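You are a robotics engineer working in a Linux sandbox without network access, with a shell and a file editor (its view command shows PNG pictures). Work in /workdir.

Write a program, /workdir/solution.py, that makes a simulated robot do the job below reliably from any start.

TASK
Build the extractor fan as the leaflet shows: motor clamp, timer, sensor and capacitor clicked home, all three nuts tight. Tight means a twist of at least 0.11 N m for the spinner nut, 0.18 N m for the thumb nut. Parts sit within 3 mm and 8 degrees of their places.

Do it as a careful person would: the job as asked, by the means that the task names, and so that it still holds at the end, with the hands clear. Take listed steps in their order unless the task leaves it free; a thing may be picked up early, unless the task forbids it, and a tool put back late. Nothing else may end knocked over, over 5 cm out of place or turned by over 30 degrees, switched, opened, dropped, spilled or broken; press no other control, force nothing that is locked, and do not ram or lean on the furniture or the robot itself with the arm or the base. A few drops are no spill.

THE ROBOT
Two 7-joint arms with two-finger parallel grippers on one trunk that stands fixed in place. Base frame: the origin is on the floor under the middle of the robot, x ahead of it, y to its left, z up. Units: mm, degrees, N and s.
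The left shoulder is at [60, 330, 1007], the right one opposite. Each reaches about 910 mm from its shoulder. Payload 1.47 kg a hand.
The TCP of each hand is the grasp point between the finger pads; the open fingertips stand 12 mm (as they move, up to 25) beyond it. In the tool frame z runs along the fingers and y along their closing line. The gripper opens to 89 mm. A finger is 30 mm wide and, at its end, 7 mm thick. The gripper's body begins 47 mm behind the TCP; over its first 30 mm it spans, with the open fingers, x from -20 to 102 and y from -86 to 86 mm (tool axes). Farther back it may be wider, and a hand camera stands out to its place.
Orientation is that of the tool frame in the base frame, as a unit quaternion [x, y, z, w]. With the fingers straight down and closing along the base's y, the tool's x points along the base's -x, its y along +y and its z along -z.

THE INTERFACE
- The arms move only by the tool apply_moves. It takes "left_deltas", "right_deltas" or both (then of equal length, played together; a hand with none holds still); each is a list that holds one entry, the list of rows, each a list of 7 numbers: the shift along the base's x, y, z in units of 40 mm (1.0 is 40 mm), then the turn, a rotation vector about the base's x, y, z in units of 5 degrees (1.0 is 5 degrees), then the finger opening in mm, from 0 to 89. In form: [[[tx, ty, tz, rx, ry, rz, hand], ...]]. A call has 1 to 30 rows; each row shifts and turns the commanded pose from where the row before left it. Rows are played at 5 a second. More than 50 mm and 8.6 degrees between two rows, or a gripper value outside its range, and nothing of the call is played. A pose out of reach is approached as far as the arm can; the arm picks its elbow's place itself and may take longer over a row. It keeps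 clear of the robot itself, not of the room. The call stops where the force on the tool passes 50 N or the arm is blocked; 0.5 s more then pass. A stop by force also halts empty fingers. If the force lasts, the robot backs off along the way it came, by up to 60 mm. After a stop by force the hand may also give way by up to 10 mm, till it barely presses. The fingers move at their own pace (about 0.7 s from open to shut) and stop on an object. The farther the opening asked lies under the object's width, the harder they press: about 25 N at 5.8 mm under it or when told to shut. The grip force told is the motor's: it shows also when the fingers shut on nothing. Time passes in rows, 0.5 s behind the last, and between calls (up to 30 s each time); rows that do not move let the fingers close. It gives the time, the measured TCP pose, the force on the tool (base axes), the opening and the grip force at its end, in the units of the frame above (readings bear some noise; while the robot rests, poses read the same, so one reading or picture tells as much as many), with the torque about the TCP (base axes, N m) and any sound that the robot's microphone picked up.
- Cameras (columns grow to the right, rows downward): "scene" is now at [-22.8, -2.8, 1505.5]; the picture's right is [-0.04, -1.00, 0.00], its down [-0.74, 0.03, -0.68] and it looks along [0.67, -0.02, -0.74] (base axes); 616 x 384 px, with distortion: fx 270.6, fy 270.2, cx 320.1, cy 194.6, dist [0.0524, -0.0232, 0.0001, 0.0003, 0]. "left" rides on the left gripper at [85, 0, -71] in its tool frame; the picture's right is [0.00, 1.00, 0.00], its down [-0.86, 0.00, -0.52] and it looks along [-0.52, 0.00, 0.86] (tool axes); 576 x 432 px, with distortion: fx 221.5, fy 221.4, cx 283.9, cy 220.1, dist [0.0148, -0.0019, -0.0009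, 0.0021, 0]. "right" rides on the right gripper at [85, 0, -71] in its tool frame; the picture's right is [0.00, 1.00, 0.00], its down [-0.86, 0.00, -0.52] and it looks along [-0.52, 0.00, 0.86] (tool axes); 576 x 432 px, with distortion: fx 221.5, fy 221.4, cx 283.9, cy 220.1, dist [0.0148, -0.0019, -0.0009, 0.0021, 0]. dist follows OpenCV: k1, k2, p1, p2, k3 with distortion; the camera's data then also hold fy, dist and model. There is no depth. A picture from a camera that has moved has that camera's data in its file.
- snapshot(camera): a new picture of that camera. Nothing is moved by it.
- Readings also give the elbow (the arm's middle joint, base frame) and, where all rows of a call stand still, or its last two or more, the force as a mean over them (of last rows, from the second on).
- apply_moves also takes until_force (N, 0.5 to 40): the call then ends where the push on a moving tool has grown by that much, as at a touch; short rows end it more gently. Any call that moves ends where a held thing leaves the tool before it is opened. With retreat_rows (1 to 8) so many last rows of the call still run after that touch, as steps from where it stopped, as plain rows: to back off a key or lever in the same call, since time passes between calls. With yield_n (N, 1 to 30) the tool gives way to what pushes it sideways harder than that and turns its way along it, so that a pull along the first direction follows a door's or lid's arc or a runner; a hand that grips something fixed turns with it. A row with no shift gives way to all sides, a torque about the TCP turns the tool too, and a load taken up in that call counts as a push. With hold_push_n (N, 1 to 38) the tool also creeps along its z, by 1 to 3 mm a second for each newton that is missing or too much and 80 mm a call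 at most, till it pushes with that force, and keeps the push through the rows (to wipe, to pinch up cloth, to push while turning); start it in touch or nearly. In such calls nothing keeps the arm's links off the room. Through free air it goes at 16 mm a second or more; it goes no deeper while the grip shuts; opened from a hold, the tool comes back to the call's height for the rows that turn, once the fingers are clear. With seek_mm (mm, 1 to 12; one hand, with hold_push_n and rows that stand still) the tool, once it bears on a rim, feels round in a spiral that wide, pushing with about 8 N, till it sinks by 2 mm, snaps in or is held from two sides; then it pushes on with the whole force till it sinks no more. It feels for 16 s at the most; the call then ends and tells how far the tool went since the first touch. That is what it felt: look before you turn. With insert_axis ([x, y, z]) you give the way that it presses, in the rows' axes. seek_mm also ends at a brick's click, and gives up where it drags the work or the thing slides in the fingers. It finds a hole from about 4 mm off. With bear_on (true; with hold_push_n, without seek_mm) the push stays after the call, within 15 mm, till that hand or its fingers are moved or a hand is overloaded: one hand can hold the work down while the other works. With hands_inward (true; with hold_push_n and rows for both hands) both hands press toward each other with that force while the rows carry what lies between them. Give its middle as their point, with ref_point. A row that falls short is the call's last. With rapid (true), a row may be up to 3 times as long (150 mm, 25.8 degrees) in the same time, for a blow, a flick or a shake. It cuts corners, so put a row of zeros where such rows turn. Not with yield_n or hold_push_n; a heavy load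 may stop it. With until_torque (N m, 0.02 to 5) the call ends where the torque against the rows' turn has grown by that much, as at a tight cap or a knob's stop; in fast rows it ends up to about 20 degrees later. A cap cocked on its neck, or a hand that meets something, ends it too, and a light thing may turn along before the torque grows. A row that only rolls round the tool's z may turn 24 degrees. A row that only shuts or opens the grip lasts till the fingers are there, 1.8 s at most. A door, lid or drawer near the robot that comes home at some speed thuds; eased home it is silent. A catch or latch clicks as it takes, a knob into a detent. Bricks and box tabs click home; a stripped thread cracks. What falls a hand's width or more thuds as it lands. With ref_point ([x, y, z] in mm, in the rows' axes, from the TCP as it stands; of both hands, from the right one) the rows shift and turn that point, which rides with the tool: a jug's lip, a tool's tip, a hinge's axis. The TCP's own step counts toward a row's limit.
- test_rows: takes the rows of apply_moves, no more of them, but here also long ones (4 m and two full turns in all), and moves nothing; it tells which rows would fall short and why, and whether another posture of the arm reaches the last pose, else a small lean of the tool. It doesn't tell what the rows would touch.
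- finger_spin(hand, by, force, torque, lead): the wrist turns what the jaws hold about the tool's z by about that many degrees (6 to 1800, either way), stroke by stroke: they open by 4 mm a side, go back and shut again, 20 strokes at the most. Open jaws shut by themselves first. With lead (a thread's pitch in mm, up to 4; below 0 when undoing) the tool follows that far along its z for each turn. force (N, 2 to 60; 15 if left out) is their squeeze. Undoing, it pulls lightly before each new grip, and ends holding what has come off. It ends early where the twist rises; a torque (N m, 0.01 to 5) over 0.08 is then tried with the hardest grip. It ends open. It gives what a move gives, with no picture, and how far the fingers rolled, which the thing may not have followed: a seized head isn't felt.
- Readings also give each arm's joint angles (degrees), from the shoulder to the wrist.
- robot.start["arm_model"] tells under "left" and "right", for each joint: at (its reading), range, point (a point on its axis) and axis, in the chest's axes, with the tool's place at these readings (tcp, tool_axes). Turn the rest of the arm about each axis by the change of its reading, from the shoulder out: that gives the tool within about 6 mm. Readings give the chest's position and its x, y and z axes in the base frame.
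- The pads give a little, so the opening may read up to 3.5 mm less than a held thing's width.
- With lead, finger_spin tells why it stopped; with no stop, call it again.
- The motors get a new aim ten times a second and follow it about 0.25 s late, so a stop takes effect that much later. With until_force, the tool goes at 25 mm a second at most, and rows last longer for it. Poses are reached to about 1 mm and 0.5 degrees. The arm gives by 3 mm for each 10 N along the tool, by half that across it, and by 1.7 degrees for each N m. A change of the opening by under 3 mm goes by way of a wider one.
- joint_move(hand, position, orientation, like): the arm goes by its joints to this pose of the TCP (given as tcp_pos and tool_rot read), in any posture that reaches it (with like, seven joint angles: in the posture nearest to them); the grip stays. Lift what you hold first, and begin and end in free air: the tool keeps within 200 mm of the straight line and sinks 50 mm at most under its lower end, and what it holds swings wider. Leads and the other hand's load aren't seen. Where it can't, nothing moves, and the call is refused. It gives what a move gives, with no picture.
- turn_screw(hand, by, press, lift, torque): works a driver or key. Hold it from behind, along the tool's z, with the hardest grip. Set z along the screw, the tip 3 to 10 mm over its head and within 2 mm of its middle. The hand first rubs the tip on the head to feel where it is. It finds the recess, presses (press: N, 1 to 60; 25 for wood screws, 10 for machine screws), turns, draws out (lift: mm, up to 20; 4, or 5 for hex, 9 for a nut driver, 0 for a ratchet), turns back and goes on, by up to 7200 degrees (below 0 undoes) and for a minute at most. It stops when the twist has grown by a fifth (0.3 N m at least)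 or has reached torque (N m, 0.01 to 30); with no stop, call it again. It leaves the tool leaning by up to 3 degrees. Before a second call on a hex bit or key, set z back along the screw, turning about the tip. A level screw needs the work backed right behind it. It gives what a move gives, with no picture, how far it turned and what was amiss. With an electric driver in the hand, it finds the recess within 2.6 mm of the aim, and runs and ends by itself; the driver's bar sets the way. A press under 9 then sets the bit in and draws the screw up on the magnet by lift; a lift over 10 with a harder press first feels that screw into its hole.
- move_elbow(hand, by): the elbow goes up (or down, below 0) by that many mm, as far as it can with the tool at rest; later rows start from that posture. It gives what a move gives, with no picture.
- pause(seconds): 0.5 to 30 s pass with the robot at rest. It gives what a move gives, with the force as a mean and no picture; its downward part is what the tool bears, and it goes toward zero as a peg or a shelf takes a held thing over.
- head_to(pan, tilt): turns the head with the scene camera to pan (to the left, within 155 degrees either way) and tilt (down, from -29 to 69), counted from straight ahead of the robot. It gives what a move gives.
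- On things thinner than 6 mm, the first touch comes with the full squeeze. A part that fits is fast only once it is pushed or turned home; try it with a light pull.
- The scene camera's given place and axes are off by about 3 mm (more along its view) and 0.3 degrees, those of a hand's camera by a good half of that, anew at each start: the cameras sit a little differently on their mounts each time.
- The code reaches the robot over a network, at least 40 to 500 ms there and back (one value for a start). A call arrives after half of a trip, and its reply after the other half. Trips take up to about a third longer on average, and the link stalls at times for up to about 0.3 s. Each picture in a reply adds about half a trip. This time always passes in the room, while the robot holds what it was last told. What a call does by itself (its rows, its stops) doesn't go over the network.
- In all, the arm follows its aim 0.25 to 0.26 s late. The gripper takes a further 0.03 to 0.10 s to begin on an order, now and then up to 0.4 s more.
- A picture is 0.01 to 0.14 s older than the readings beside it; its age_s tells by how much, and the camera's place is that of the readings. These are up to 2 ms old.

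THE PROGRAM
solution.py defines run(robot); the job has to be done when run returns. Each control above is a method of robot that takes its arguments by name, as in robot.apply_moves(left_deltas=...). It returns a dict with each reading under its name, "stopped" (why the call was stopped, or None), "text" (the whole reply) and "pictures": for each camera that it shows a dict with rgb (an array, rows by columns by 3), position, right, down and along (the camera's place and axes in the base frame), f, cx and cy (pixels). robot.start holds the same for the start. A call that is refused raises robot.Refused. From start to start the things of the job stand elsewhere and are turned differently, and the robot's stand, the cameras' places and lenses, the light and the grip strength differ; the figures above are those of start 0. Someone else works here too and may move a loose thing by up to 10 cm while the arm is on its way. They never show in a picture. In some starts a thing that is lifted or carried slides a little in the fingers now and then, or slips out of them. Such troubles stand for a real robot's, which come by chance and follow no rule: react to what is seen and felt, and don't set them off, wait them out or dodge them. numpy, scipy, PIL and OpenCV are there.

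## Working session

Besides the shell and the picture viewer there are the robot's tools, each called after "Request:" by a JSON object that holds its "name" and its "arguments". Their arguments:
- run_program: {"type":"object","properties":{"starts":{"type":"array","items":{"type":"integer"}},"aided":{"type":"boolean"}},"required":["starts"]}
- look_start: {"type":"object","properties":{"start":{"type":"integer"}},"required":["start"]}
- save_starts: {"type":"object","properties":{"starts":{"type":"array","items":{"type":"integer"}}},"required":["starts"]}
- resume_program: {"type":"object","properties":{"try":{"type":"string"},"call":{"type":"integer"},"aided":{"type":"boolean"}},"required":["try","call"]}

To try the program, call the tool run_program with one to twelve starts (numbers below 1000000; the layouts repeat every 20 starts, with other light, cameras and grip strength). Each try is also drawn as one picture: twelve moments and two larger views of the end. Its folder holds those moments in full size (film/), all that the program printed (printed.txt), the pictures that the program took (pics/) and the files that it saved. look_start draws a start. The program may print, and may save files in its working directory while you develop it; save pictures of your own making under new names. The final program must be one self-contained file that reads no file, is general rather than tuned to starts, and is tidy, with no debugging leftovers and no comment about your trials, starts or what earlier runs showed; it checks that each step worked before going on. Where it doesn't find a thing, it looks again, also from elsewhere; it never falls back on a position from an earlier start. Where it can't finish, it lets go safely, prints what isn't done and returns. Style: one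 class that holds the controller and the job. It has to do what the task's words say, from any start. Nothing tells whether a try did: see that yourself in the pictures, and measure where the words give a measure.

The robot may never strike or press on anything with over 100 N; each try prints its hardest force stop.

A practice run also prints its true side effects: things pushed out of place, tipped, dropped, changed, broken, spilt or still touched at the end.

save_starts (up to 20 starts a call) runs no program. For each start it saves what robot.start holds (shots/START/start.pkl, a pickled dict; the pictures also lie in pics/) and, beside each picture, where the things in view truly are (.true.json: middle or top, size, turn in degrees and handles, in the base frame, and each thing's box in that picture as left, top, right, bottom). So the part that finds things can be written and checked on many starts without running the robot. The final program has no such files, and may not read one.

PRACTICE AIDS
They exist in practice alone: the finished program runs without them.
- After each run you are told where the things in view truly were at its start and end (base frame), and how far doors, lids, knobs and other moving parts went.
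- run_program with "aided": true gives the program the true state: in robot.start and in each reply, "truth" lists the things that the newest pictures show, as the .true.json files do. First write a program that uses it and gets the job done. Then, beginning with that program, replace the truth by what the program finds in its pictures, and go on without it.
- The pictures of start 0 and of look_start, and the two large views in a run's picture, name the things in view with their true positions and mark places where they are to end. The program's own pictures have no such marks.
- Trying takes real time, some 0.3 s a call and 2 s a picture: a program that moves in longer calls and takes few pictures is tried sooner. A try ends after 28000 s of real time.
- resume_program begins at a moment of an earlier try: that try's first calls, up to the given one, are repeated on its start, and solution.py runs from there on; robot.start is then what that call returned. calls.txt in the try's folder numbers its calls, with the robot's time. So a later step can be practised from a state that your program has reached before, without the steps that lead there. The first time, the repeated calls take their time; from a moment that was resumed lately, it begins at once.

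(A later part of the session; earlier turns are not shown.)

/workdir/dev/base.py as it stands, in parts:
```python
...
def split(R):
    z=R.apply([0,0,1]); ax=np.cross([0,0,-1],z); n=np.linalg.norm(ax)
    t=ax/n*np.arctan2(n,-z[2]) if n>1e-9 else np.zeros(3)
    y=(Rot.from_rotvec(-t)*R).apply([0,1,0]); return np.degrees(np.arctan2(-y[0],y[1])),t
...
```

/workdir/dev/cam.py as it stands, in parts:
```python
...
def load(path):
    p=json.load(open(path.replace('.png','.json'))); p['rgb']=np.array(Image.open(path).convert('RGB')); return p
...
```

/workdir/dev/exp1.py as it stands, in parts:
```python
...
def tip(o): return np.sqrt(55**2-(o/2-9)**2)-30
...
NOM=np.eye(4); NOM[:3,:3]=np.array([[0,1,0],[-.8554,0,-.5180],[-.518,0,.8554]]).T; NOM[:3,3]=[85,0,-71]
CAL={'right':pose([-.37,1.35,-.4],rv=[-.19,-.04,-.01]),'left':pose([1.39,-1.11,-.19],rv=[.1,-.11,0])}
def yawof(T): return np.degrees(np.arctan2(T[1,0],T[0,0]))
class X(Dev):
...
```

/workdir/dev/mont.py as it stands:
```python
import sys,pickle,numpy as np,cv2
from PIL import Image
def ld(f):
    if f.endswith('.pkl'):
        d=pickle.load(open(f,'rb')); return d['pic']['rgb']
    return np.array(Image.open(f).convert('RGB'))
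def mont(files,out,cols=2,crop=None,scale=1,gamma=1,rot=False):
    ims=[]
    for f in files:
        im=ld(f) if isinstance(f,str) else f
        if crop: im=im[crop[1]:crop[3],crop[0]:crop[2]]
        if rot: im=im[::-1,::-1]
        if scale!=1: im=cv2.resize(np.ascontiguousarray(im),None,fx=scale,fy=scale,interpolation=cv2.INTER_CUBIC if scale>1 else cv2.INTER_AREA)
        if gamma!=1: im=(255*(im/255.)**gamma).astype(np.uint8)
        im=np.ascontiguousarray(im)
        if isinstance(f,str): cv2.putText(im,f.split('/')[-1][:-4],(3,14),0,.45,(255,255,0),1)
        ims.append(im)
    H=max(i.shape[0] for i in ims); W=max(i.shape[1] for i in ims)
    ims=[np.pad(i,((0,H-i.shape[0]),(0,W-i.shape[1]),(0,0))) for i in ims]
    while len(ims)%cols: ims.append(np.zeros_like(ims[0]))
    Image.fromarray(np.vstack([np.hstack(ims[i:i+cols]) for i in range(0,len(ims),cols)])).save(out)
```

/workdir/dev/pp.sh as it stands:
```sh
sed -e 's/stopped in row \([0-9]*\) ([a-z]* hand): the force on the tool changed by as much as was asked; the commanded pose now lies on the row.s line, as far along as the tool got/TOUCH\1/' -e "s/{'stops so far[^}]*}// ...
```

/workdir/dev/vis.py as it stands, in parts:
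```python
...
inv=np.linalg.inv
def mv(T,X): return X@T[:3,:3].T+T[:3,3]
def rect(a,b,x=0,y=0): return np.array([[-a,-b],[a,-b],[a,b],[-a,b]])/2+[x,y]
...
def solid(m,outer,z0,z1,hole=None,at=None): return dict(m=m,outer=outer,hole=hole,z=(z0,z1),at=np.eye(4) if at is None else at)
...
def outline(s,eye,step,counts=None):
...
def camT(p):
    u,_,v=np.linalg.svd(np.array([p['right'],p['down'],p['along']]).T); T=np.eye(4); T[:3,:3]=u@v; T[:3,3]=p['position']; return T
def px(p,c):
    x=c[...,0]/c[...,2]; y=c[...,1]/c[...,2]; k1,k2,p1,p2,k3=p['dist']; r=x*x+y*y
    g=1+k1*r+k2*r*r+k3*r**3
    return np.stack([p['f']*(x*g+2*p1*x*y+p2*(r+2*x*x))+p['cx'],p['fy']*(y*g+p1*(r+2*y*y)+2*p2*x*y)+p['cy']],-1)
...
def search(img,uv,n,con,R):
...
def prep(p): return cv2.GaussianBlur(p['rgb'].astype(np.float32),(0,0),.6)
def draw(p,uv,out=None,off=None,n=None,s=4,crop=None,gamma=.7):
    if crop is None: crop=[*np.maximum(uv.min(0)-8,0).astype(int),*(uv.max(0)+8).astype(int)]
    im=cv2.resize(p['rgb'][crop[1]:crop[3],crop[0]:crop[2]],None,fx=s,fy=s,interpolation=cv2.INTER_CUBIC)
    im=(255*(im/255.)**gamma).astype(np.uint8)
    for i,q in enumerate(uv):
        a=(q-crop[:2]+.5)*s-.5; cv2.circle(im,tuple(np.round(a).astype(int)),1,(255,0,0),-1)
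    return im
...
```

```bash
cd /workdir; ls runs; sh dev/pp.sh runs/010*/printed.txt; cat runs/010*/printed.txt | grep -o 'q \[[^]]*\]'
```

```text
002_start1
003_start2
004_start2
005_start2
006_start2
007_start2
008_start2
009_start2
010_start20
010_start21
010_start23
010_start24
010_start25
010_start28
010_start30
010_start31
010_start33
010_start35
010_start37
010_start39
[ 4.22618262e-01 -5.17558102e-17 -9.06307787e-01]
s1 t 10.9 p [594.6, 260.8, 1072.4] yaw 179.88 tilt [ 0.1 -25.1] F [0.0, 0.3, 1.1] M [0.0, -0.01, 0.03] o 88.8 0.1 {}
s2 t 14.7 p [598.9, 207.6, 959.5] yaw -90.16 tilt [ 0.2 -0.1] F [-0.3, 0.3, 0.0] M [-0.01, -0.02, 0.01] o 88.8 0.0 {}
s3 t 17.9 p [598.6, 78.8, 899.6] yaw -179.89 tilt [-0. 0.1] F [0.2, -0.4, -0.2] M [0.02, -0.02, 0.0] o 49.9 0.2 {}
elbow t 19.0 p [598.6, 78.7, 899.7] yaw -179.77 tilt [-0. 0.1] F [0.0, 0.1, 0.5] M [0.01, 0.02, 0.0] o 49.9 0.0 {'left hand out of reach, approached as far as the arm can': 'row 1'}
[234.7, 276.1, 1240.1]
[ 4.22618262e-01 -5.17558102e-17 -9.06307787e-01]
s1 t 25.6 p [593.5, -329.6, 1068.4] yaw -179.88 tilt [ -0.1 -24.7] F [0.4, -0.1, -0.5] M [-0.02, -0.03, 0.02] o 88.9 0.1 {}
s2 t 29.3 p [600.4, -265.0, 960.2] yaw 90.00 tilt [-0.2 -0.1] F [0.2, -0.6, 0.0] M [0.03, 0.01, 0.0] o 88.9 0.0 {}
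s3 t 32.5 p [599.8, -98.7, 899.7] yaw 179.77 tilt [-0. -0.1] F [0.9, 0.5, 0.7] M [0.02, 0.04, -0.01] o 49.9 0.0 {}
elbow t 33.6 p [599.8, -98.8, 899.7] yaw 179.66 tilt [-0. -0.1] F [0.0, -0.9, 0.3] M [0.01, -0.01, -0.02] o 49.9 0.0 {'right hand out of reach, approached as far as the arm can': 'row 1'}
[213.3, -244.4, 1249.2]
q [8, -7, 0, 116, -5, 46, 11]
q [12, 16, 0, 98, 0, 66, 103]
q [13, 28, 15, 91, -8, 62, 30]
q [13, 28, 15, 91, -8, 62, 30]
q [31, -9, -29, 118, -7, 46, 5]
q [34, 17, -31, 100, 9, 66, 91]
q [32, 26, -11, 94, 6, 61, 20]
q [32, 26, -11, 94, 6, 60, 20]
q [-10, -8, 17, 116, -1, 46, 9]
q [-5, 18, 21, 97, -7, 67, 107]
q [-2, 32, 35, 90, -20, 64, 37]
q [5, 30, 25, 91, -14, 63, 33]
q [36, -9, -34, 117, -8, 46, 6]
q [38, 18, -35, 99, 11, 67, 89]
q [35, 27, -14, 93, 8, 61, 18]
q [35, 27, -14, 93, 8, 61, 18]
q [1, -7, 8, 116, -4, 46, 10]
q [6, 16, 7, 98, -2, 66, 104]
q [8, 29, 21, 91, -12, 62, 32]
q [8, 29, 21, 91, -11, 62, 32]
q [33, -9, -31, 117, -7, 46, 5]
q [35, 17, -32, 100, 10, 66, 90]
q [33, 26, -12, 93, 6, 61, 19]
q [33, 26, -12, 93, 6, 61, 19]
q [44, -8, -33, 116, -11, 46, 16]
q [44, 19, -36, 98, 12, 67, 94]
q [38, 28, -16, 91, 9, 62, 20]
q [38, 28, -16, 91, 9, 62, 20]
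q [3, -8, -3, 117, 0, 46, 0]
q [8, 15, -1, 100, 0, 66, 97]
q [11, 27, 15, 93, -8, 61, 28]
q [11, 27, 15, 93, -8, 61, 28]
q [18, -7, -9, 116, -7, 46, 13]
q [20, 16, -9, 98, 3, 66, 101]
q [19, 28, 7, 91, -4, 62, 27]
q [19, 28, 7, 91, -4, 62, 27]
q [13, -8, -12, 118, -2, 45, 2]
q [16, 14, -10, 100, 3, 65, 95]
q [20, 26, 4, 94, -2, 60, 24]
q [20, 26, 4, 94, -2, 60, 25]
q [46, -8, -35, 116, -12, 47, 16]
q [46, 20, -39, 97, 13, 67, 94]
q [39, 29, -18, 91, 10, 62, 19]
q [40, 29, -18, 91, 10, 62, 19]
q [-3, -8, 2, 117, 1, 46, -1]
q [2, 15, 5, 100, -1, 66, 98]
q [5, 28, 22, 94, -11, 61, 30]
q [5, 27, 22, 94, -11, 61, 30]
q [31, -7, -21, 116, -8, 47, 14]
q [35, 17, -25, 98, 8, 66, 98]
q [30, 28, -7, 91, 4, 62, 23]
q [30, 28, -7, 91, 4, 62, 23]
q [3, -7, -2, 117, 0, 46, 0]
q [7, 14, 0, 100, 0, 66, 97]
q [11, 27, 15, 93, -8, 61, 28]
q [11, 27, 15, 93, -8, 61, 28]
q [10, -7, -1, 116, -5, 46, 11]
q [14, 16, -1, 98, 0, 66, 102]
q [14, 28, 14, 92, -7, 61, 30]
q [14, 28, 14, 92, -7, 61, 30]
q [34, -9, -32, 117, -8, 46, 6]
q [37, 17, -34, 100, 10, 66, 90]
q [34, 27, -13, 94, 7, 61, 19]
q [34, 26, -13, 94, 7, 61, 19]
q [25, -7, -15, 116, -8, 46, 13]
q [29, 17, -18, 97, 6, 66, 99]
q [26, 28, -1, 91, 1, 61, 25]
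q [26, 28, -1, 91, 1, 61, 25]
q [13, -8, -12, 117, -2, 46, 2]
q [16, 14, -10, 100, 2, 65, 95]
q [19, 26, 5, 93, -2, 61, 24]
q [19, 26, 4, 93, -2, 61, 24]
q [18, -7, -9, 116, -6, 46, 12]
q [20, 16, -9, 98, 3, 66, 101]
q [19, 28, 7, 91, -4, 61, 27]
q [19, 28, 7, 91, -4, 61, 27]
q [34, -9, -32, 117, -7, 46, 5]
q [37, 17, -34, 99, 11, 66, 90]
q [35, 26, -14, 93, 7, 61, 19]
q [35, 26, -14, 94, 7, 61, 19]
q [16, -7, -7, 116, -6, 46, 12]
q [19, 16, -7, 98, 2, 66, 101]
q [18, 28, 8, 91, -4, 61, 28]
q [18, 28, 8, 91, -4, 61, 28]
q [3, -8, -2, 118, 0, 45, 0]
q [7, 14, 0, 100, 0, 65, 97]
q [11, 26, 15, 94, -8, 60, 28]
q [11, 26, 15, 94, -8, 60, 28]
q [0, -7, 8, 116, -4, 45, 10]
q [6, 17, 8, 97, -2, 66, 104]
q [8, 30, 22, 90, -12, 62, 32]
q [8, 30, 22, 91, -12, 62, 32]
q [31, -8, -30, 117, -6, 46, 4]
q [34, 17, -31, 100, 9, 66, 91]
q [32, 26, -11, 93, 6, 61, 20]
q [32, 26, -11, 93, 6, 61, 20]
```

```bash
cd /workdir; python3 -c "
import sys,pickle,glob,os; sys.path.insert(0,'dev')
from mont import *
mont(['runs/010_start%d/%s.pkl'%(s,n) for s in (30,31,23) for n in ('scene','left1','right1')],'dev/t.png',3,None,1,.8)"
```

```text
(no output)
```

View /workdir/dev/t.png

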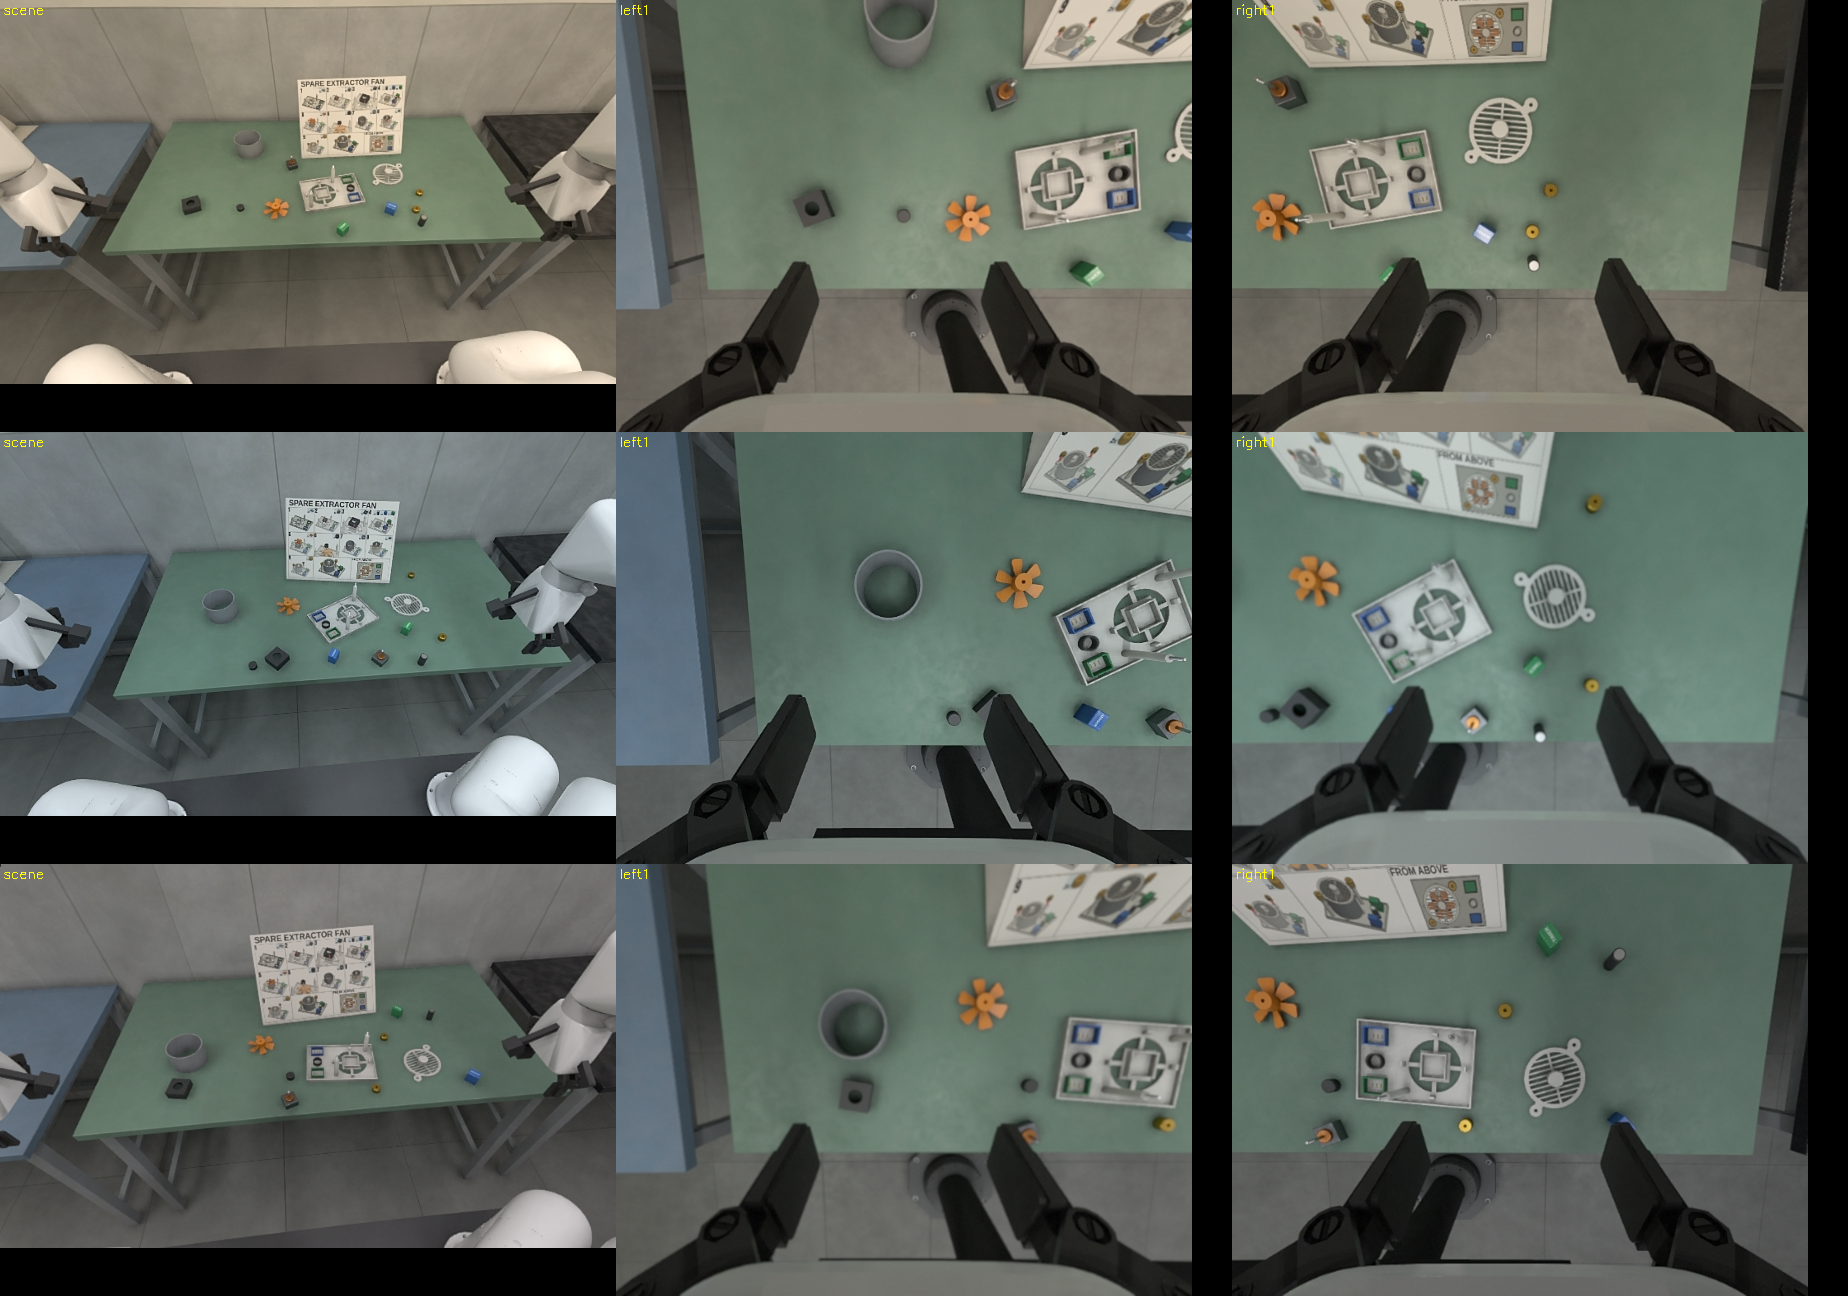

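```bash
cd /workdir; cat > dev/fing2.py <<'EOF'
import sys; sys.path.insert(0,'dev')
exec(open('dev/base.py').read()); exec(open('dev/vis.py').read()); exec(open('dev/exp1.py').read())
from mont import *
ims=[]
for f,crop in (('runs/010_start30/left2.pkl',(130,240,230,350)),('runs/010_start30/left3.pkl',(190,230,290,340))):
    d=pickle.load(open(f,'rb')); p=d['pic']; o=d['last']['left_opening']; t=tip(o)
    P=[]
    for (y0,y1,z0,z1) in ((0,7,-37,0),):
        s=solid('finger',rect(30,y1-y0,0,-(o/2+(y0+y1)/2)),t+z0,t+z1); P.append(outline(s,NOM[:3,3],1.5)[0])
    uv=px(p,mv(inv(NOM),np.vstack(P)))
    ims.append(draw(p,uv[:0],s=7,crop=list(crop),gamma=.5)); ims.append(draw(p,uv,s=7,crop=list(crop),gamma=.5))
mont(ims,'dev/t.png',2)
EOF
python3 dev/fing2.py
```

```text
(no output)
```

View /workdir/dev/t.png

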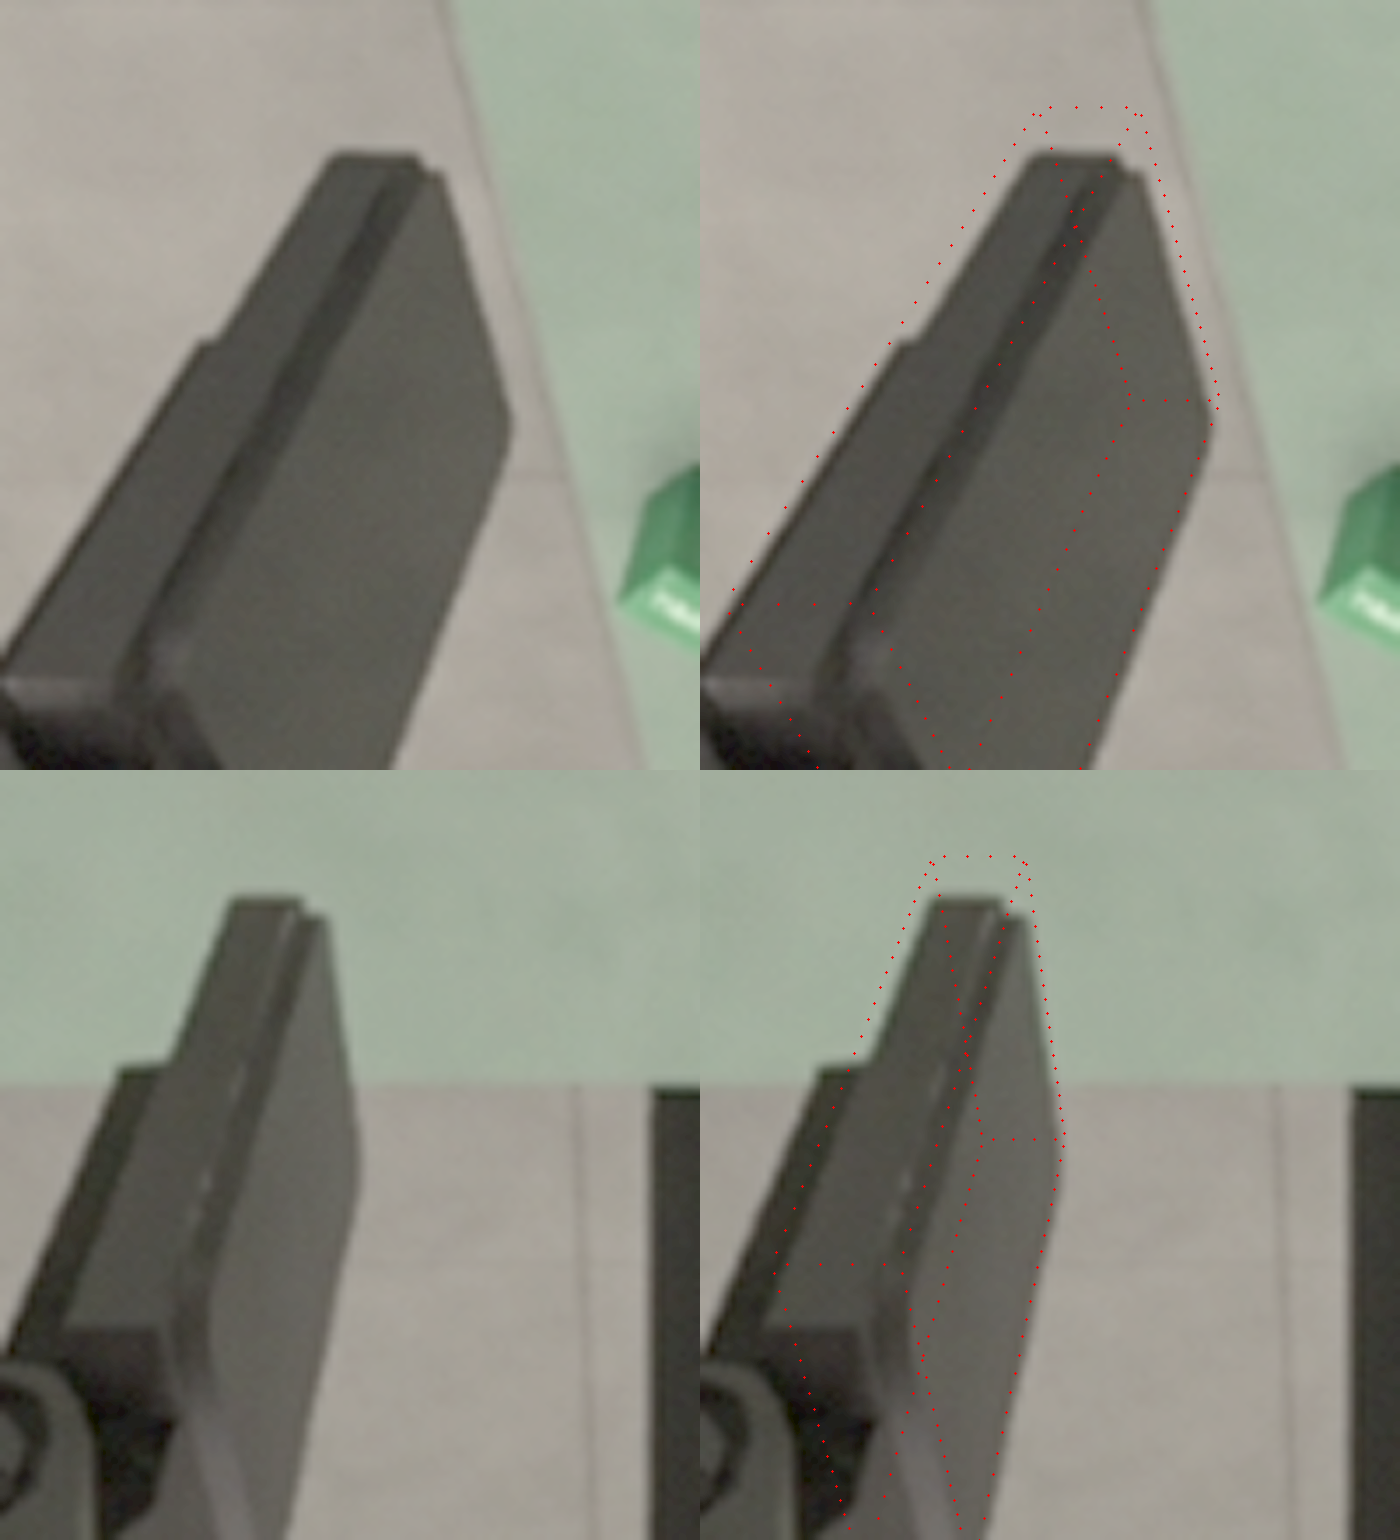

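```bash
cd /workdir; cat > dev/fing2.py <<'EOF'
import sys,glob; sys.path.insert(0,'dev')
exec(open('dev/base.py').read()); exec(open('dev/vis.py').read()); exec(open('dev/exp1.py').read())
from mont import *
from scipy.optimize import least_squares
def TT(L,h):
    T=np.eye(4); T[:3,:3]=Rot.from_quat(L[h+'_tool_rot']).as_matrix(); T[:3,3]=L[h+'_tcp_pos']; return T
V=[]
for s in sorted(glob.glob('runs/010_*')):
    for h in ('left','right'):
        for i in (1,2,3):
            d=pickle.load(open(f'{s}/{h}{i}.pkl','rb')); V.append(dict(key=(s,h),p=d['pic'],o=d['last'][h+'_opening'],M=inv(TT(d['last'],h))@camT(d['pic'])))
for s in range(20):
    d=pickle.load(open(f'shots/{s}/start.pkl','rb'))
    for h in ('left','right'): V.append(dict(key=(s,h),p=d['pictures'][h],o=d[h+'_opening'],M=inv(TT(d,h))@camT(d['pictures'][h])))
print(np.std([v['M'][:3,3] for v in V],0),np.mean([v['M'][:3,3] for v in V],0),np.std([Rot.from_matrix(NOM[:3,:3].T@v['M'][:3,:3]).as_rotvec(degrees=True) for v in V],0))
names='yi xp zp xm ym zt xs ys'.split(); par=np.array([0,14.5,-1,15,7,0,15,10.5])
def lines(q,o):
    yi,xp,zp,xm,ym,zt,xs,ys=q; t=tip(o); P=[];D=[];N=[]
    for s in (1,-1):
        for a,b,n,out in (((-xp,yi,zp-4),(-xp,yi,zp-30),14,(0,-1,0)),((xp-4,yi,zp),(-xp+4,yi,zp),12,(0,-1,0)),((xm,ym,zt-2),(xm,ym,zt-14),8,(0,1,0)),((xm,3.2,zt),(xm,5.6,zt),5,(0,0,1)),((xs,ys,-21),(xs,ys,-33),8,(0,1,0))):
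            a=np.array(a,float);b=np.array(b,float); L=np.linspace(a,b,n)+[0,o/2,t]; L[:,1]*=s; P.append(L); D.append(np.tile((b-a)*[1,s,1],(n,1))); N.append(np.tile(np.array(out)*[1,s,1],(n,1)))
    return np.vstack(P),np.vstack(D),np.vstack(N)
keys=sorted({v['key'] for v in V},key=str); X=np.zeros((len(V),3))
for v in V: v['img']=prep(v['p'])
def proj(v,P,x): return px(v['p'],mv(inv(v['M']),P-x))
for R in (6,3,2,1.5,1.5):
    A=[];B=[];W=[]
    for i,v in enumerate(V):
        P,D,N=lines(par,v['o']); uv=proj(v,P,X[i]); t=proj(v,P+.01*D,X[i])-uv; t/=np.linalg.norm(t,axis=1)[:,None]; n=np.c_[-t[:,1],t[:,0]]
        n*=np.sign(((proj(v,P+.1*N,X[i])-uv)*n).sum(1))[:,None]
        off,st=search(v['img'],uv,n,np.tile([50.,50,50],(len(uv),1)),R); w=np.clip((st-3)/10,0,1); v['uv']=uv; v['off']=off; v['w']=w
        J=np.zeros((len(uv),8+3*len(V)))
        for j in range(8): J[:,j]=((proj(v,lines(par+.01*np.eye(8)[j],v['o'])[0],X[i])-uv)*n).sum(1)/.01
        for j in range(3): J[:,8+3*i+j]=((proj(v,P,X[i]+.01*np.eye(3)[j])-uv)*n).sum(1)/.01
        A.append(J);B.append(off);W.append(w)
    A=np.vstack(A);B=np.concatenate(B);w0=np.concatenate(W); w=w0
    pr=np.r_[np.ones(8)*.3,np.ones(3*len(V))*.02]; x0=np.r_[par-[0,14.5,-1,15,7,0,15,10.5],X.ravel()]
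    for _ in range(5):
        dx=np.linalg.solve(A.T@(A*w[:,None])+np.diag(pr),A.T@(B*w)-pr*x0); e=B-A@dx; w=w0/(1+(e/(.25*R))**2)
    par=par+dx[:8]; X+=dx[8:].reshape(-1,3); print(R,dict(zip(names,par.round(2))),np.median(np.abs(e)).round(3),X.mean(0).round(2),X.std(0).round(2))
for i in range(0,72,3): print(V[i]['key'],*[X[i+j].round(2) for j in range(3)],[V[i+j]['o'] for j in range(3)])
print('start2',X[72+4].round(2),X[72+5].round(2),[(NOM[:3,:3]@CAL[h][:3,3]).round(2) for h in ('left','right')])
mont([draw(V[i]['p'],V[i]['uv'],s=4,gamma=.5) for i in (37,38,12,14)],'dev/t.png',1)
EOF
python3 dev/fing2.py
```

```text
[0.93431023 0.92944329 0.69064262] [ 8.51712475e+01  4.73956839e-02 -7.04651261e+01] [0.06084165 0.0634317  0.07153674]
6 {'yi': np.float64(0.09), 'xp': np.float64(13.78), 'zp': np.float64(-0.84), 'xm': np.float64(16.46), 'ym': np.float64(7.06), 'zt': np.float64(-1.88), 'xs': np.float64(9.15), 'ys': np.float64(13.63)} 0.162 [0.49 0.05 0.23] [1.56 1.3  2.13]
3 {'yi': np.float64(-0.02), 'xp': np.float64(13.54), 'zp': np.float64(-1.0), 'xm': np.float64(16.79), 'ym': np.float64(6.84), 'zt': np.float64(-2.19), 'xs': np.float64(8.95), 'ys': np.float64(13.67)} 0.118 [0.44 0.06 0.29] [1.63 1.34 2.16]
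2 {'yi': np.float64(-0.05), 'xp': np.float64(13.48), 'zp': np.float64(-1.06), 'xm': np.float64(16.85), 'ym': np.float64(6.78), 'zt': np.float64(-2.28), 'xs': np.float64(9.02), 'ys': np.float64(13.6)} 0.115 [0.42 0.06 0.31] [1.63 1.33 2.16]
1.5 {'yi': np.float64(-0.08), 'xp': np.float64(13.44), 'zp': np.float64(-1.1), 'xm': np.float64(16.91), 'ym': np.float64(6.73), 'zt': np.float64(-2.36), 'xs': np.float64(9.09), 'ys': np.float64(13.54)} 0.114 [0.39 0.06 0.33] [1.63 1.33 2.16]
1.5 {'yi': np.float64(-0.08), 'xp': np.float64(13.43), 'zp': np.float64(-1.11), 'xm': np.float64(16.91), 'ym': np.float64(6.73), 'zt': np.float64(-2.36), 'xs': np.float64(9.09), 'ys': np.float64(13.54)} 0.115 [0.39 0.06 0.33] [1.63 1.33 2.17]
('runs/010_start20', 'left') [ 1.09 -0.72  3.74] [-0.9   0.92  3.3 ] [ 1.21 -0.48  3.7 ] [88.8, 88.8, 49.9]
('runs/010_start20', 'right') [ 0.96 -0.39 -3.61] [-0.01  0.81 -3.34] [ 0.52 -0.43 -2.81] [88.9, 88.9, 49.9]
('runs/010_start21', 'left') [ 0.36 -1.16  2.16] [-0.92  0.39  1.42] [ 0.83 -1.3   1.65] [88.9, 88.9, 50.0]
('runs/010_start21', 'right') [-0.53  0.03  1.94] [-1.13  0.85  1.41] [-0.66  0.26  1.39] [88.7, 88.7, 49.9]
('runs/010_start23', 'left') [-1.26 -1.28  1.83] [-0.07 -3.21  2.21] [-0.77 -1.32  2.42] [88.9, 88.9, 50.1]
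('runs/010_start23', 'right') [-1.64  1.14  2.9 ] [-1.37 -0.13  2.41] [-1.78  1.01  3.11] [88.7, 88.7, 49.9]
('runs/010_start24', 'left') [-1.85  1.82  3.66] [0.33 1.41 4.17] [-1.83  1.93  4.2 ] [88.5, 88.5, 49.9]
('runs/010_start24', 'right') [-0.31  1.21 -0.61] [ 0.19 -0.19 -0.73] [-1.13  1.12 -0.1 ] [89.0, 89.0, 49.9]
('runs/010_start25', 'left') [-0.4  -1.4   1.18] [ 2.76 -1.05  1.94] [-0.24 -1.4   1.64] [88.5, 88.5, 49.8]
('runs/010_start25', 'right') [ 2.41  0.95 -4.21] [ 3.49  0.8  -4.11] [ 1.65  0.73 -3.61] [88.8, 88.8, 49.8]
('runs/010_start28', 'left') [ 0.25 -2.16 -1.45] [ 1.6  -1.39 -1.14] [ 0.28 -2.23 -1.64] [88.5, 88.5, 50.0]
('runs/010_start28', 'right') [ 1.52  0.38 -4.15] [ 2.61  0.39 -4.01] [ 1.12  0.24 -3.79] [88.9, 88.9, 50.0]
('runs/010_start30', 'left') [ 4.65 -0.06  0.76] [4.13 1.73 0.25] [ 5.16 -0.39 -0.5 ] [88.8, 88.8, 50.3]
('runs/010_start30', 'right') [ 0.13  1.91 -0.44] [-0.39  3.38 -0.39] [-0.5   2.03 -0.17] [88.9, 88.9, 50.1]
('runs/010_start31', 'left') [-0.06  0.81  2.99] [ 0.99 -0.57  3.18] [-0.36  0.87  3.9 ] [88.9, 88.9, 49.9]
('runs/010_start31', 'right') [ 0.74  1.57 -2.26] [ 0.86  0.44 -2.7 ] [ 0.46  2.06 -1.63] [88.9, 88.9, 49.8]
('runs/010_start33', 'left') [-0.75 -1.65  1.81] [ 2.03 -1.49  1.97] [-0.65 -1.72  2.05] [88.8, 88.8, 50.0]
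('runs/010_start33', 'right') [ 3.01 -1.46 -1.72] [ 3.95 -1.9  -1.2 ] [ 2.23 -1.61 -0.92] [88.6, 88.6, 49.8]
('runs/010_start35', 'left') [-0.96 -1.51  2.22] [ 0.71 -0.2   2.02] [-0.78 -1.99  2.27] [88.7, 88.7, 50.1]
('runs/010_start35', 'right') [-1.16 -1.09  1.3 ] [-0.08 -0.45  1.24] [-2.22 -0.9   1.76] [88.9, 88.9, 49.8]
('runs/010_start37', 'left') [-0.07 -0.66  1.44] [ 2.27 -1.02  2.03] [ 0.28 -0.57  1.7 ] [88.8, 88.8, 50.1]
('runs/010_start37', 'right') [-0.49  0.53  1.3 ] [0.63 0.27 1.8 ] [-0.81  0.27  2.02] [89.0, 89.0, 50.1]
('runs/010_start39', 'left') [-0.57  0.53  0.34] [-0.41 -1.32  0.49] [-0.88  0.69  0.92] [88.8, 88.8, 49.9]
('runs/010_start39', 'right') [ 3.   -2.46 -1.98] [-2.78 -0.02  4.33] [ 2.64 -2.64 -1.93] [88.9, 88.9, 49.9]
start2 [3.64 1.7  0.52] [-0.6  -1.69 -1.44] [array([1.05, 1.39, 0.41]), array([-0.95, -0.37, -1.04])]
```

View /workdir/dev/t.png

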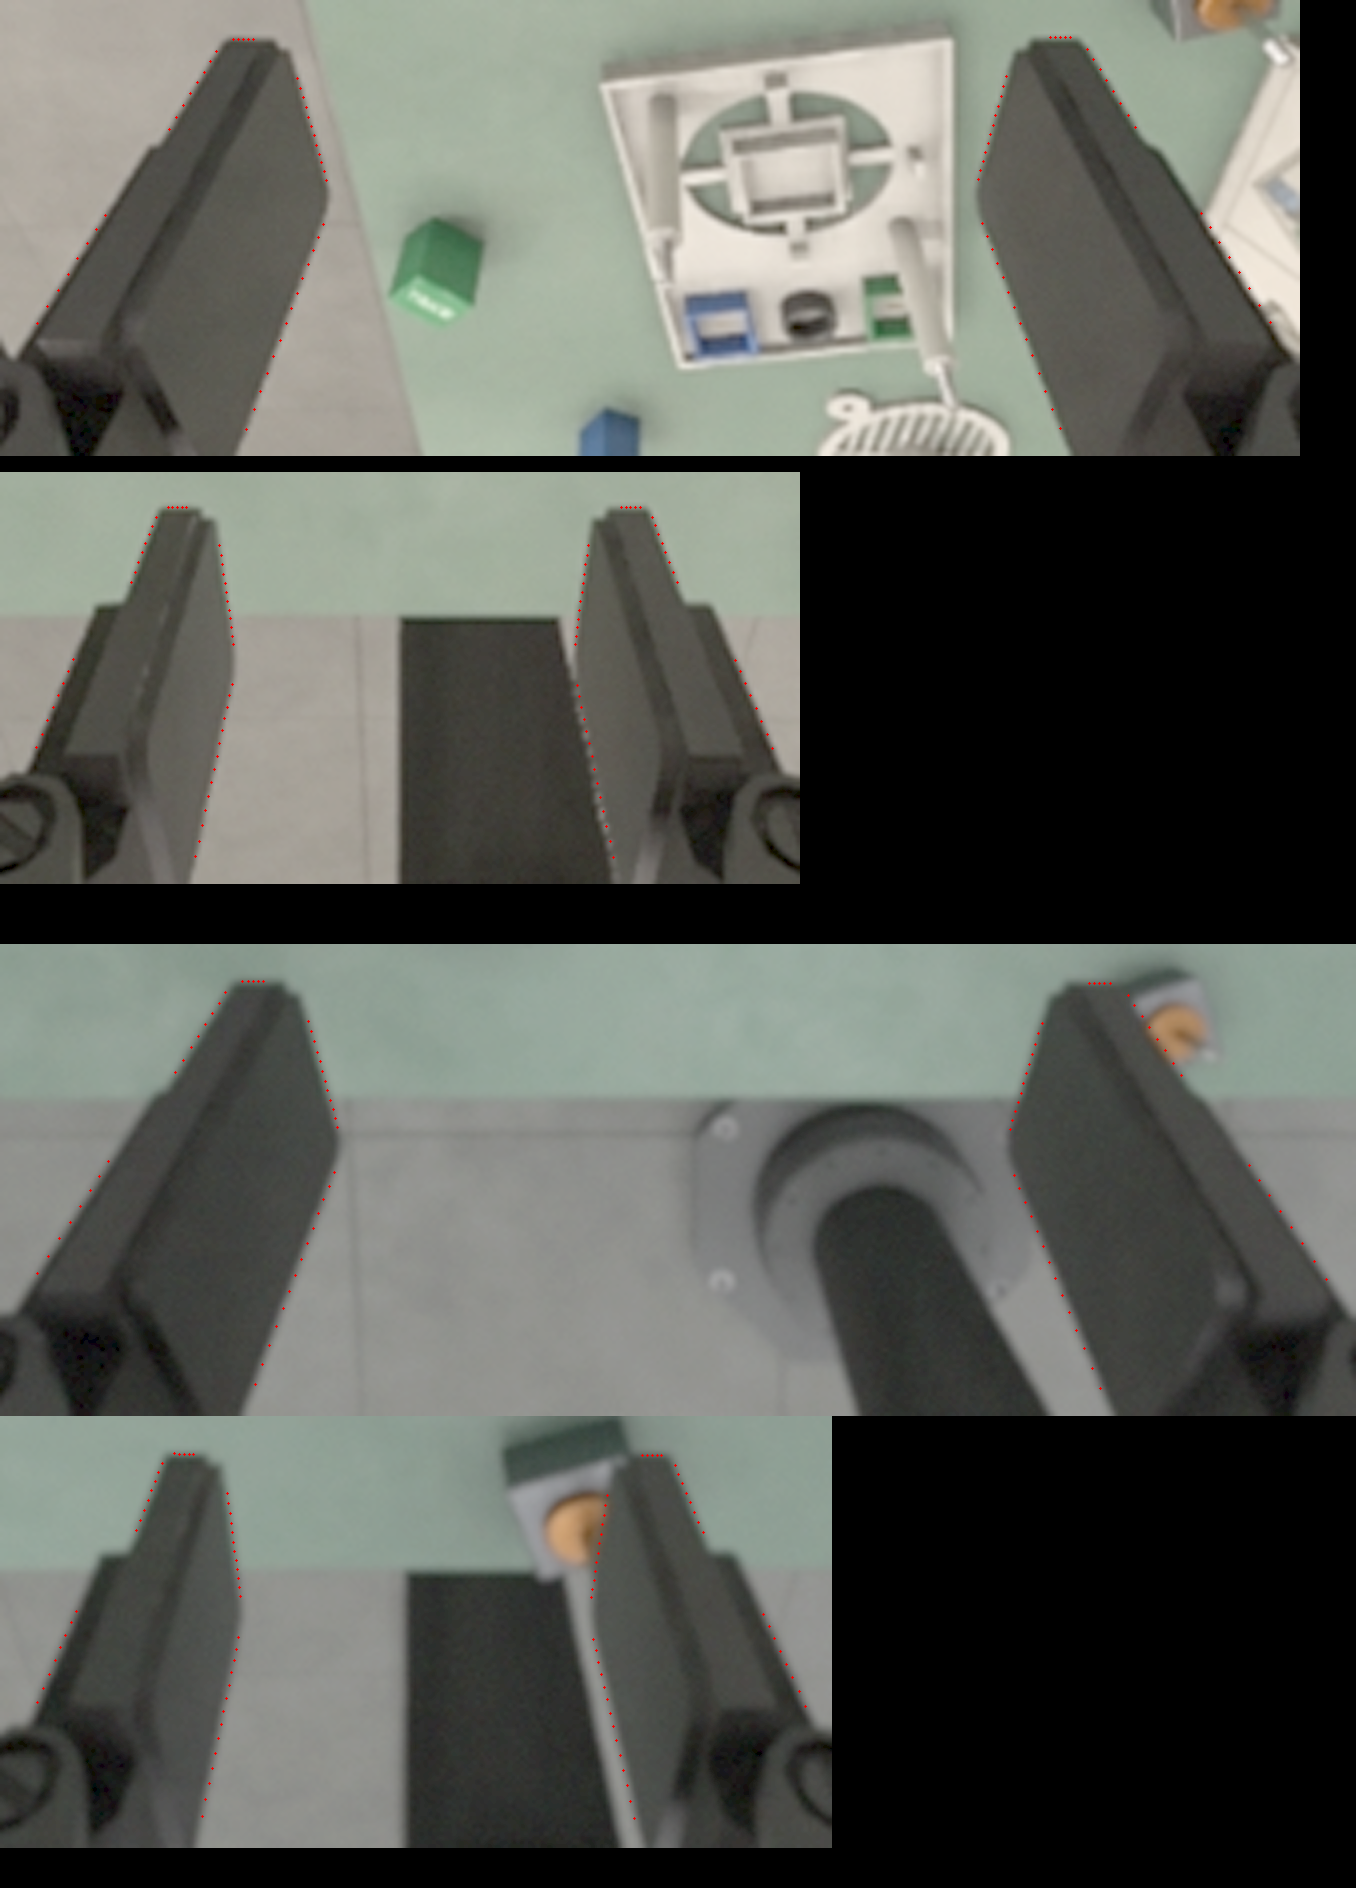

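```bash
cd /workdir; cat > dev/link.py <<'EOF'
import sys,glob; sys.path.insert(0,'dev')
exec(open('dev/base.py').read()); exec(open('dev/vis.py').read()); exec(open('dev/exp1.py').read())
def TT(L,h):
    T=np.eye(4); T[:3,:3]=Rot.from_quat(L[h+'_tool_rot']).as_matrix(); T[:3,3]=L[h+'_tcp_pos']; return T
for pat in ('runs/004_start2/*.pkl','runs/005_start2/*.pkl','runs/008_start2/*.pkl'):
  for h in ('left','right'):
    A=[];B=[];Q=[];F=[]
    for f in sorted(glob.glob(pat)):
        d=pickle.load(open(f,'rb'))
        if d.get('hand')!=h: continue
        T=TT(d['last'],h); C=camT(d['pic']); A.append(np.c_[T[:3,:3],np.eye(3)]); B.append(C[:3,3]-T[:3,3]); Q.append(Rot.from_matrix(NOM[:3,:3].T@T[:3,:3].T@C[:3,:3]).as_rotvec(degrees=True)); F.append((f.split('/')[-1],T[:3,3],yawof(T)))
    if len(A)<3: continue
    A=np.vstack(A);B=np.concatenate(B); x0=np.array([85,0,-71,0,0,0]); x=x0+np.linalg.solve(A.T@A+np.diag([1e-3]*6),A.T@(B-A@x0)); r=(B-A@x).reshape(-1,3)
    print(pat,h,x.round(2),'res',r.std(0).round(2),np.abs(r).max(0).round(2),'rot',np.mean(Q,0).round(2),np.std(Q,0).round(2))
EOF
python3 dev/link.py; python3 - <<'EOF'
import json
print(json.load(open('/workdir/shots/2/pics/000_left.json')))
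EOF
```

```text
runs/004_start2/*.pkl right [ 8.507e+01  3.000e-02 -7.078e+01  1.900e-01  8.800e-01 -8.600e-01] res [0.12 0.16 0.15] [0.34 0.43 0.37] rot [ 0.07 -0.03  0.07] [0.08 0.06 0.08]
runs/005_start2/*.pkl left [ 84.93   0.1  -70.08   1.45  -0.83   1.01] res [0.18 0.15 0.15] [0.31 0.33 0.28] rot [-0.03 -0.06  0.03] [0.05 0.06 0.04]
runs/005_start2/*.pkl right [ 8.507e+01  1.300e-01 -7.078e+01  4.000e-02  1.070e+00 -8.500e-01] res [0.16 0.28 0.21] [0.32 0.65 0.58] rot [ 0.09 -0.06  0.04] [0.07 0.07 0.07]
runs/008_start2/*.pkl left [ 85.22   0.12 -71.03   1.21  -0.48   0.19] res [0.17 0.15 0.32] [0.29 0.25 0.59] rot [-0.01 -0.11  0.02] [0.05 0.01 0.02]
runs/008_start2/*.pkl right [ 85.27   0.27 -70.01   0.23   1.13  -0.11] res [0.19 0.22 0.16] [0.3  0.55 0.22] rot [-0.02 -0.09  0.01] [0.05 0.04 0.04]
{'position': [339.4, 186.7, 1084.2], 'right': [0.0013, 1.0, 0.0012], 'down': [0.8557, -0.0017, 0.5175], 'along': [0.5175, 0.0004, -0.8557], 'f': 221.5, 'cx': 283.9, 'cy': 220.1, 'fy': 221.4, 'dist': [0.0148, -0.0019, -0.0009, 0.0021, 0], 'model': 'radial', 'age_s': 0.039}
```

```bash
cd /workdir; python3 - <<'EOF'
s=open('dev/fing2.py').read()
s=s.replace("names='yi","print(Rot.from_matrix([v['M'][:3,:3] for v in V]).mean().as_matrix().round(4))\nfor v in V: v['M']=NOM\nnames='yi")
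s=s.replace("dict(zip(names,par.round(2)))","par.round(2)").replace("for R in (6,3,2,1.5,1.5)","for R in (8,6,3,2,1.5,1.5)").replace("np.ones(8)*.3","np.ones(8)*.02").replace("np.ones(3*len(V))*.02","np.ones(3*len(V))*.04")
open('dev/fing2.py','w').write(s)
EOF
python3 dev/fing2.py | cut -c1-150
```

```text
[0.93431023 0.92944329 0.69064262] [ 8.51712475e+01  4.73956839e-02 -7.04651261e+01] [0.06084165 0.0634317  0.07153674]
[[-1.000e-04 -8.559e-01 -5.172e-01]
 [ 1.000e+00 -1.000e-04 -1.000e-04]
 [ 0.000e+00 -5.172e-01  8.559e-01]]
8 [ 0.25 14.93 -1.22 15.4   7.26 -2.29  8.01 13.95] 0.151 [0.03 0.06 0.01] [1.24 1.19 1.88]
6 [ 0.13 14.61 -1.49 15.73  7.08 -2.58  7.8  13.99] 0.113 [0.03 0.06 0.01] [1.3  1.23 1.9 ]
3 [ 0.08 14.5  -1.6  15.85  7.   -2.73  7.92 13.91] 0.11 [0.03 0.06 0.01] [1.3  1.22 1.89]
2 [ 0.07 14.45 -1.64 15.9   6.96 -2.79  7.96 13.87] 0.109 [0.03 0.06 0.02] [1.3  1.22 1.89]
1.5 [ 0.05 14.43 -1.67 15.93  6.94 -2.82  7.99 13.86] 0.107 [0.03 0.06 0.02] [1.29 1.22 1.89]
1.5 [ 0.05 14.41 -1.69 15.95  6.93 -2.85  8.01 13.84] 0.107 [0.03 0.06 0.02] [1.29 1.22 1.89]
('runs/010_start20', 'left') [-0.75 -0.7   2.48] [-0.71 -0.69  2.41] [-0.66 -0.66  2.5 ] [88.8, 88.8, 49.9]
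('runs/010_start20', 'right') [ 0.43  0.91 -2.72] [ 0.42  0.93 -2.68] [ 0.37  0.89 -2.52] [88.9, 88.9, 49.9]
('runs/010_start21', 'left') [-1.34 -1.18  0.61] [-1.31 -1.18  0.52] [-1.21 -1.23  0.62] [88.9, 88.9, 50.0]
('runs/010_start21', 'right') [-1.23  0.68  1.9 ] [-1.21  0.65  1.9 ] [-1.14  0.62  1.71] [88.7, 88.7, 49.9]
('runs/010_start23', 'left') [-0.23 -1.5   1.44] [-0.22 -1.5   1.43] [ 0.04 -1.46  1.2 ] [88.9, 88.9, 50.1]
('runs/010_start23', 'right') [-2.61  0.6   2.86] [-2.61  0.58  2.85] [-2.52  0.53  2.74] [88.7, 88.7, 49.9]
('runs/010_start24', 'left') [-0.99  2.71  3.24] [-0.99  2.72  3.2 ] [-0.81  2.7   2.98] [88.5, 88.5, 49.9]
('runs/010_start24', 'right') [-1.27 -0.02 -0.26] [-1.25 -0.02 -0.28] [-1.38 -0.04  0.08] [89.0, 89.0, 49.9]
('runs/010_start25', 'left') [0.56 0.08 0.83] [0.57 0.09 0.82] [0.71 0.07 0.68] [88.5, 88.5, 49.8]
('runs/010_start25', 'right') [ 2.1  -0.28 -3.36] [ 2.06 -0.26 -3.37] [ 2.04 -0.31 -3.25] [88.8, 88.8, 49.8]
('runs/010_start28', 'left') [-0.01 -0.88 -1.89] [ 0.02 -0.86 -1.9 ] [ 0.39 -0.88 -2.38] [88.5, 88.5, 50.0]
('runs/010_start28', 'right') [ 1.29 -0.08 -3.75] [ 1.29 -0.07 -3.84] [ 1.38 -0.08 -3.87] [88.9, 88.9, 50.0]
('runs/010_start30', 'left') [ 3.    0.22 -0.68] [ 3.02  0.21 -0.68] [ 3.51  0.23 -1.36] [88.8, 88.8, 50.3]
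('runs/010_start30', 'right') [-0.21  2.53  0.24] [-0.2   2.53  0.22] [-0.12  2.57  0.09] [88.9, 88.9, 50.1]
('runs/010_start31', 'left') [0.53 0.43 2.45] [0.53 0.44 2.47] [0.41 0.45 2.65] [88.9, 88.9, 49.9]
('runs/010_start31', 'right') [-0.41  1.02 -2.11] [-0.38  1.   -2.15] [-0.56  1.   -1.88] [88.9, 88.9, 49.8]
('runs/010_start33', 'left') [-0.02 -0.21  1.03] [ 0.02 -0.2   1.01] [ 0.14 -0.19  0.81] [88.8, 88.8, 50.0]
('runs/010_start33', 'right') [ 2.41 -2.53 -0.52] [ 2.42 -2.52 -0.53] [ 2.58 -2.53 -0.61] [88.6, 88.6, 49.8]
('runs/010_start35', 'left') [-1.3  -0.47  1.48] [-1.3  -0.46  1.44] [-0.97 -0.46  0.93] [88.7, 88.7, 50.1]
('runs/010_start35', 'right') [-1.09 -1.28  1.79] [-1.07 -1.28  1.72] [-1.27 -1.27  2.08] [88.9, 88.9, 49.8]
('runs/010_start37', 'left') [ 0.49 -0.05  1.11] [ 0.48 -0.04  1.08] [ 0.74 -0.04  0.87] [88.8, 88.8, 50.1]
('runs/010_start37', 'right') [-0.72 -0.41  1.91] [-0.69 -0.42  1.93] [-0.61 -0.42  1.9 ] [89.0, 89.0, 50.1]
('runs/010_start39', 'left') [-0.   -0.32 -0.34] [-0.03 -0.32 -0.35] [-0.03 -0.34 -0.33] [88.8, 88.8, 49.9]
('runs/010_start39', 'right') [ 1.16 -2.85 -1.84] [ 1.18 -2.86 -1.83] [ 1.12 -2.81 -1.73] [88.9, 88.9, 49.9]
start2 [ 1.61  0.85 -0.45] [-1.17 -0.63 -1.12] [array([1.05, 1.39, 0.41]), array([-0.95, -0.37, -1.04])]
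```

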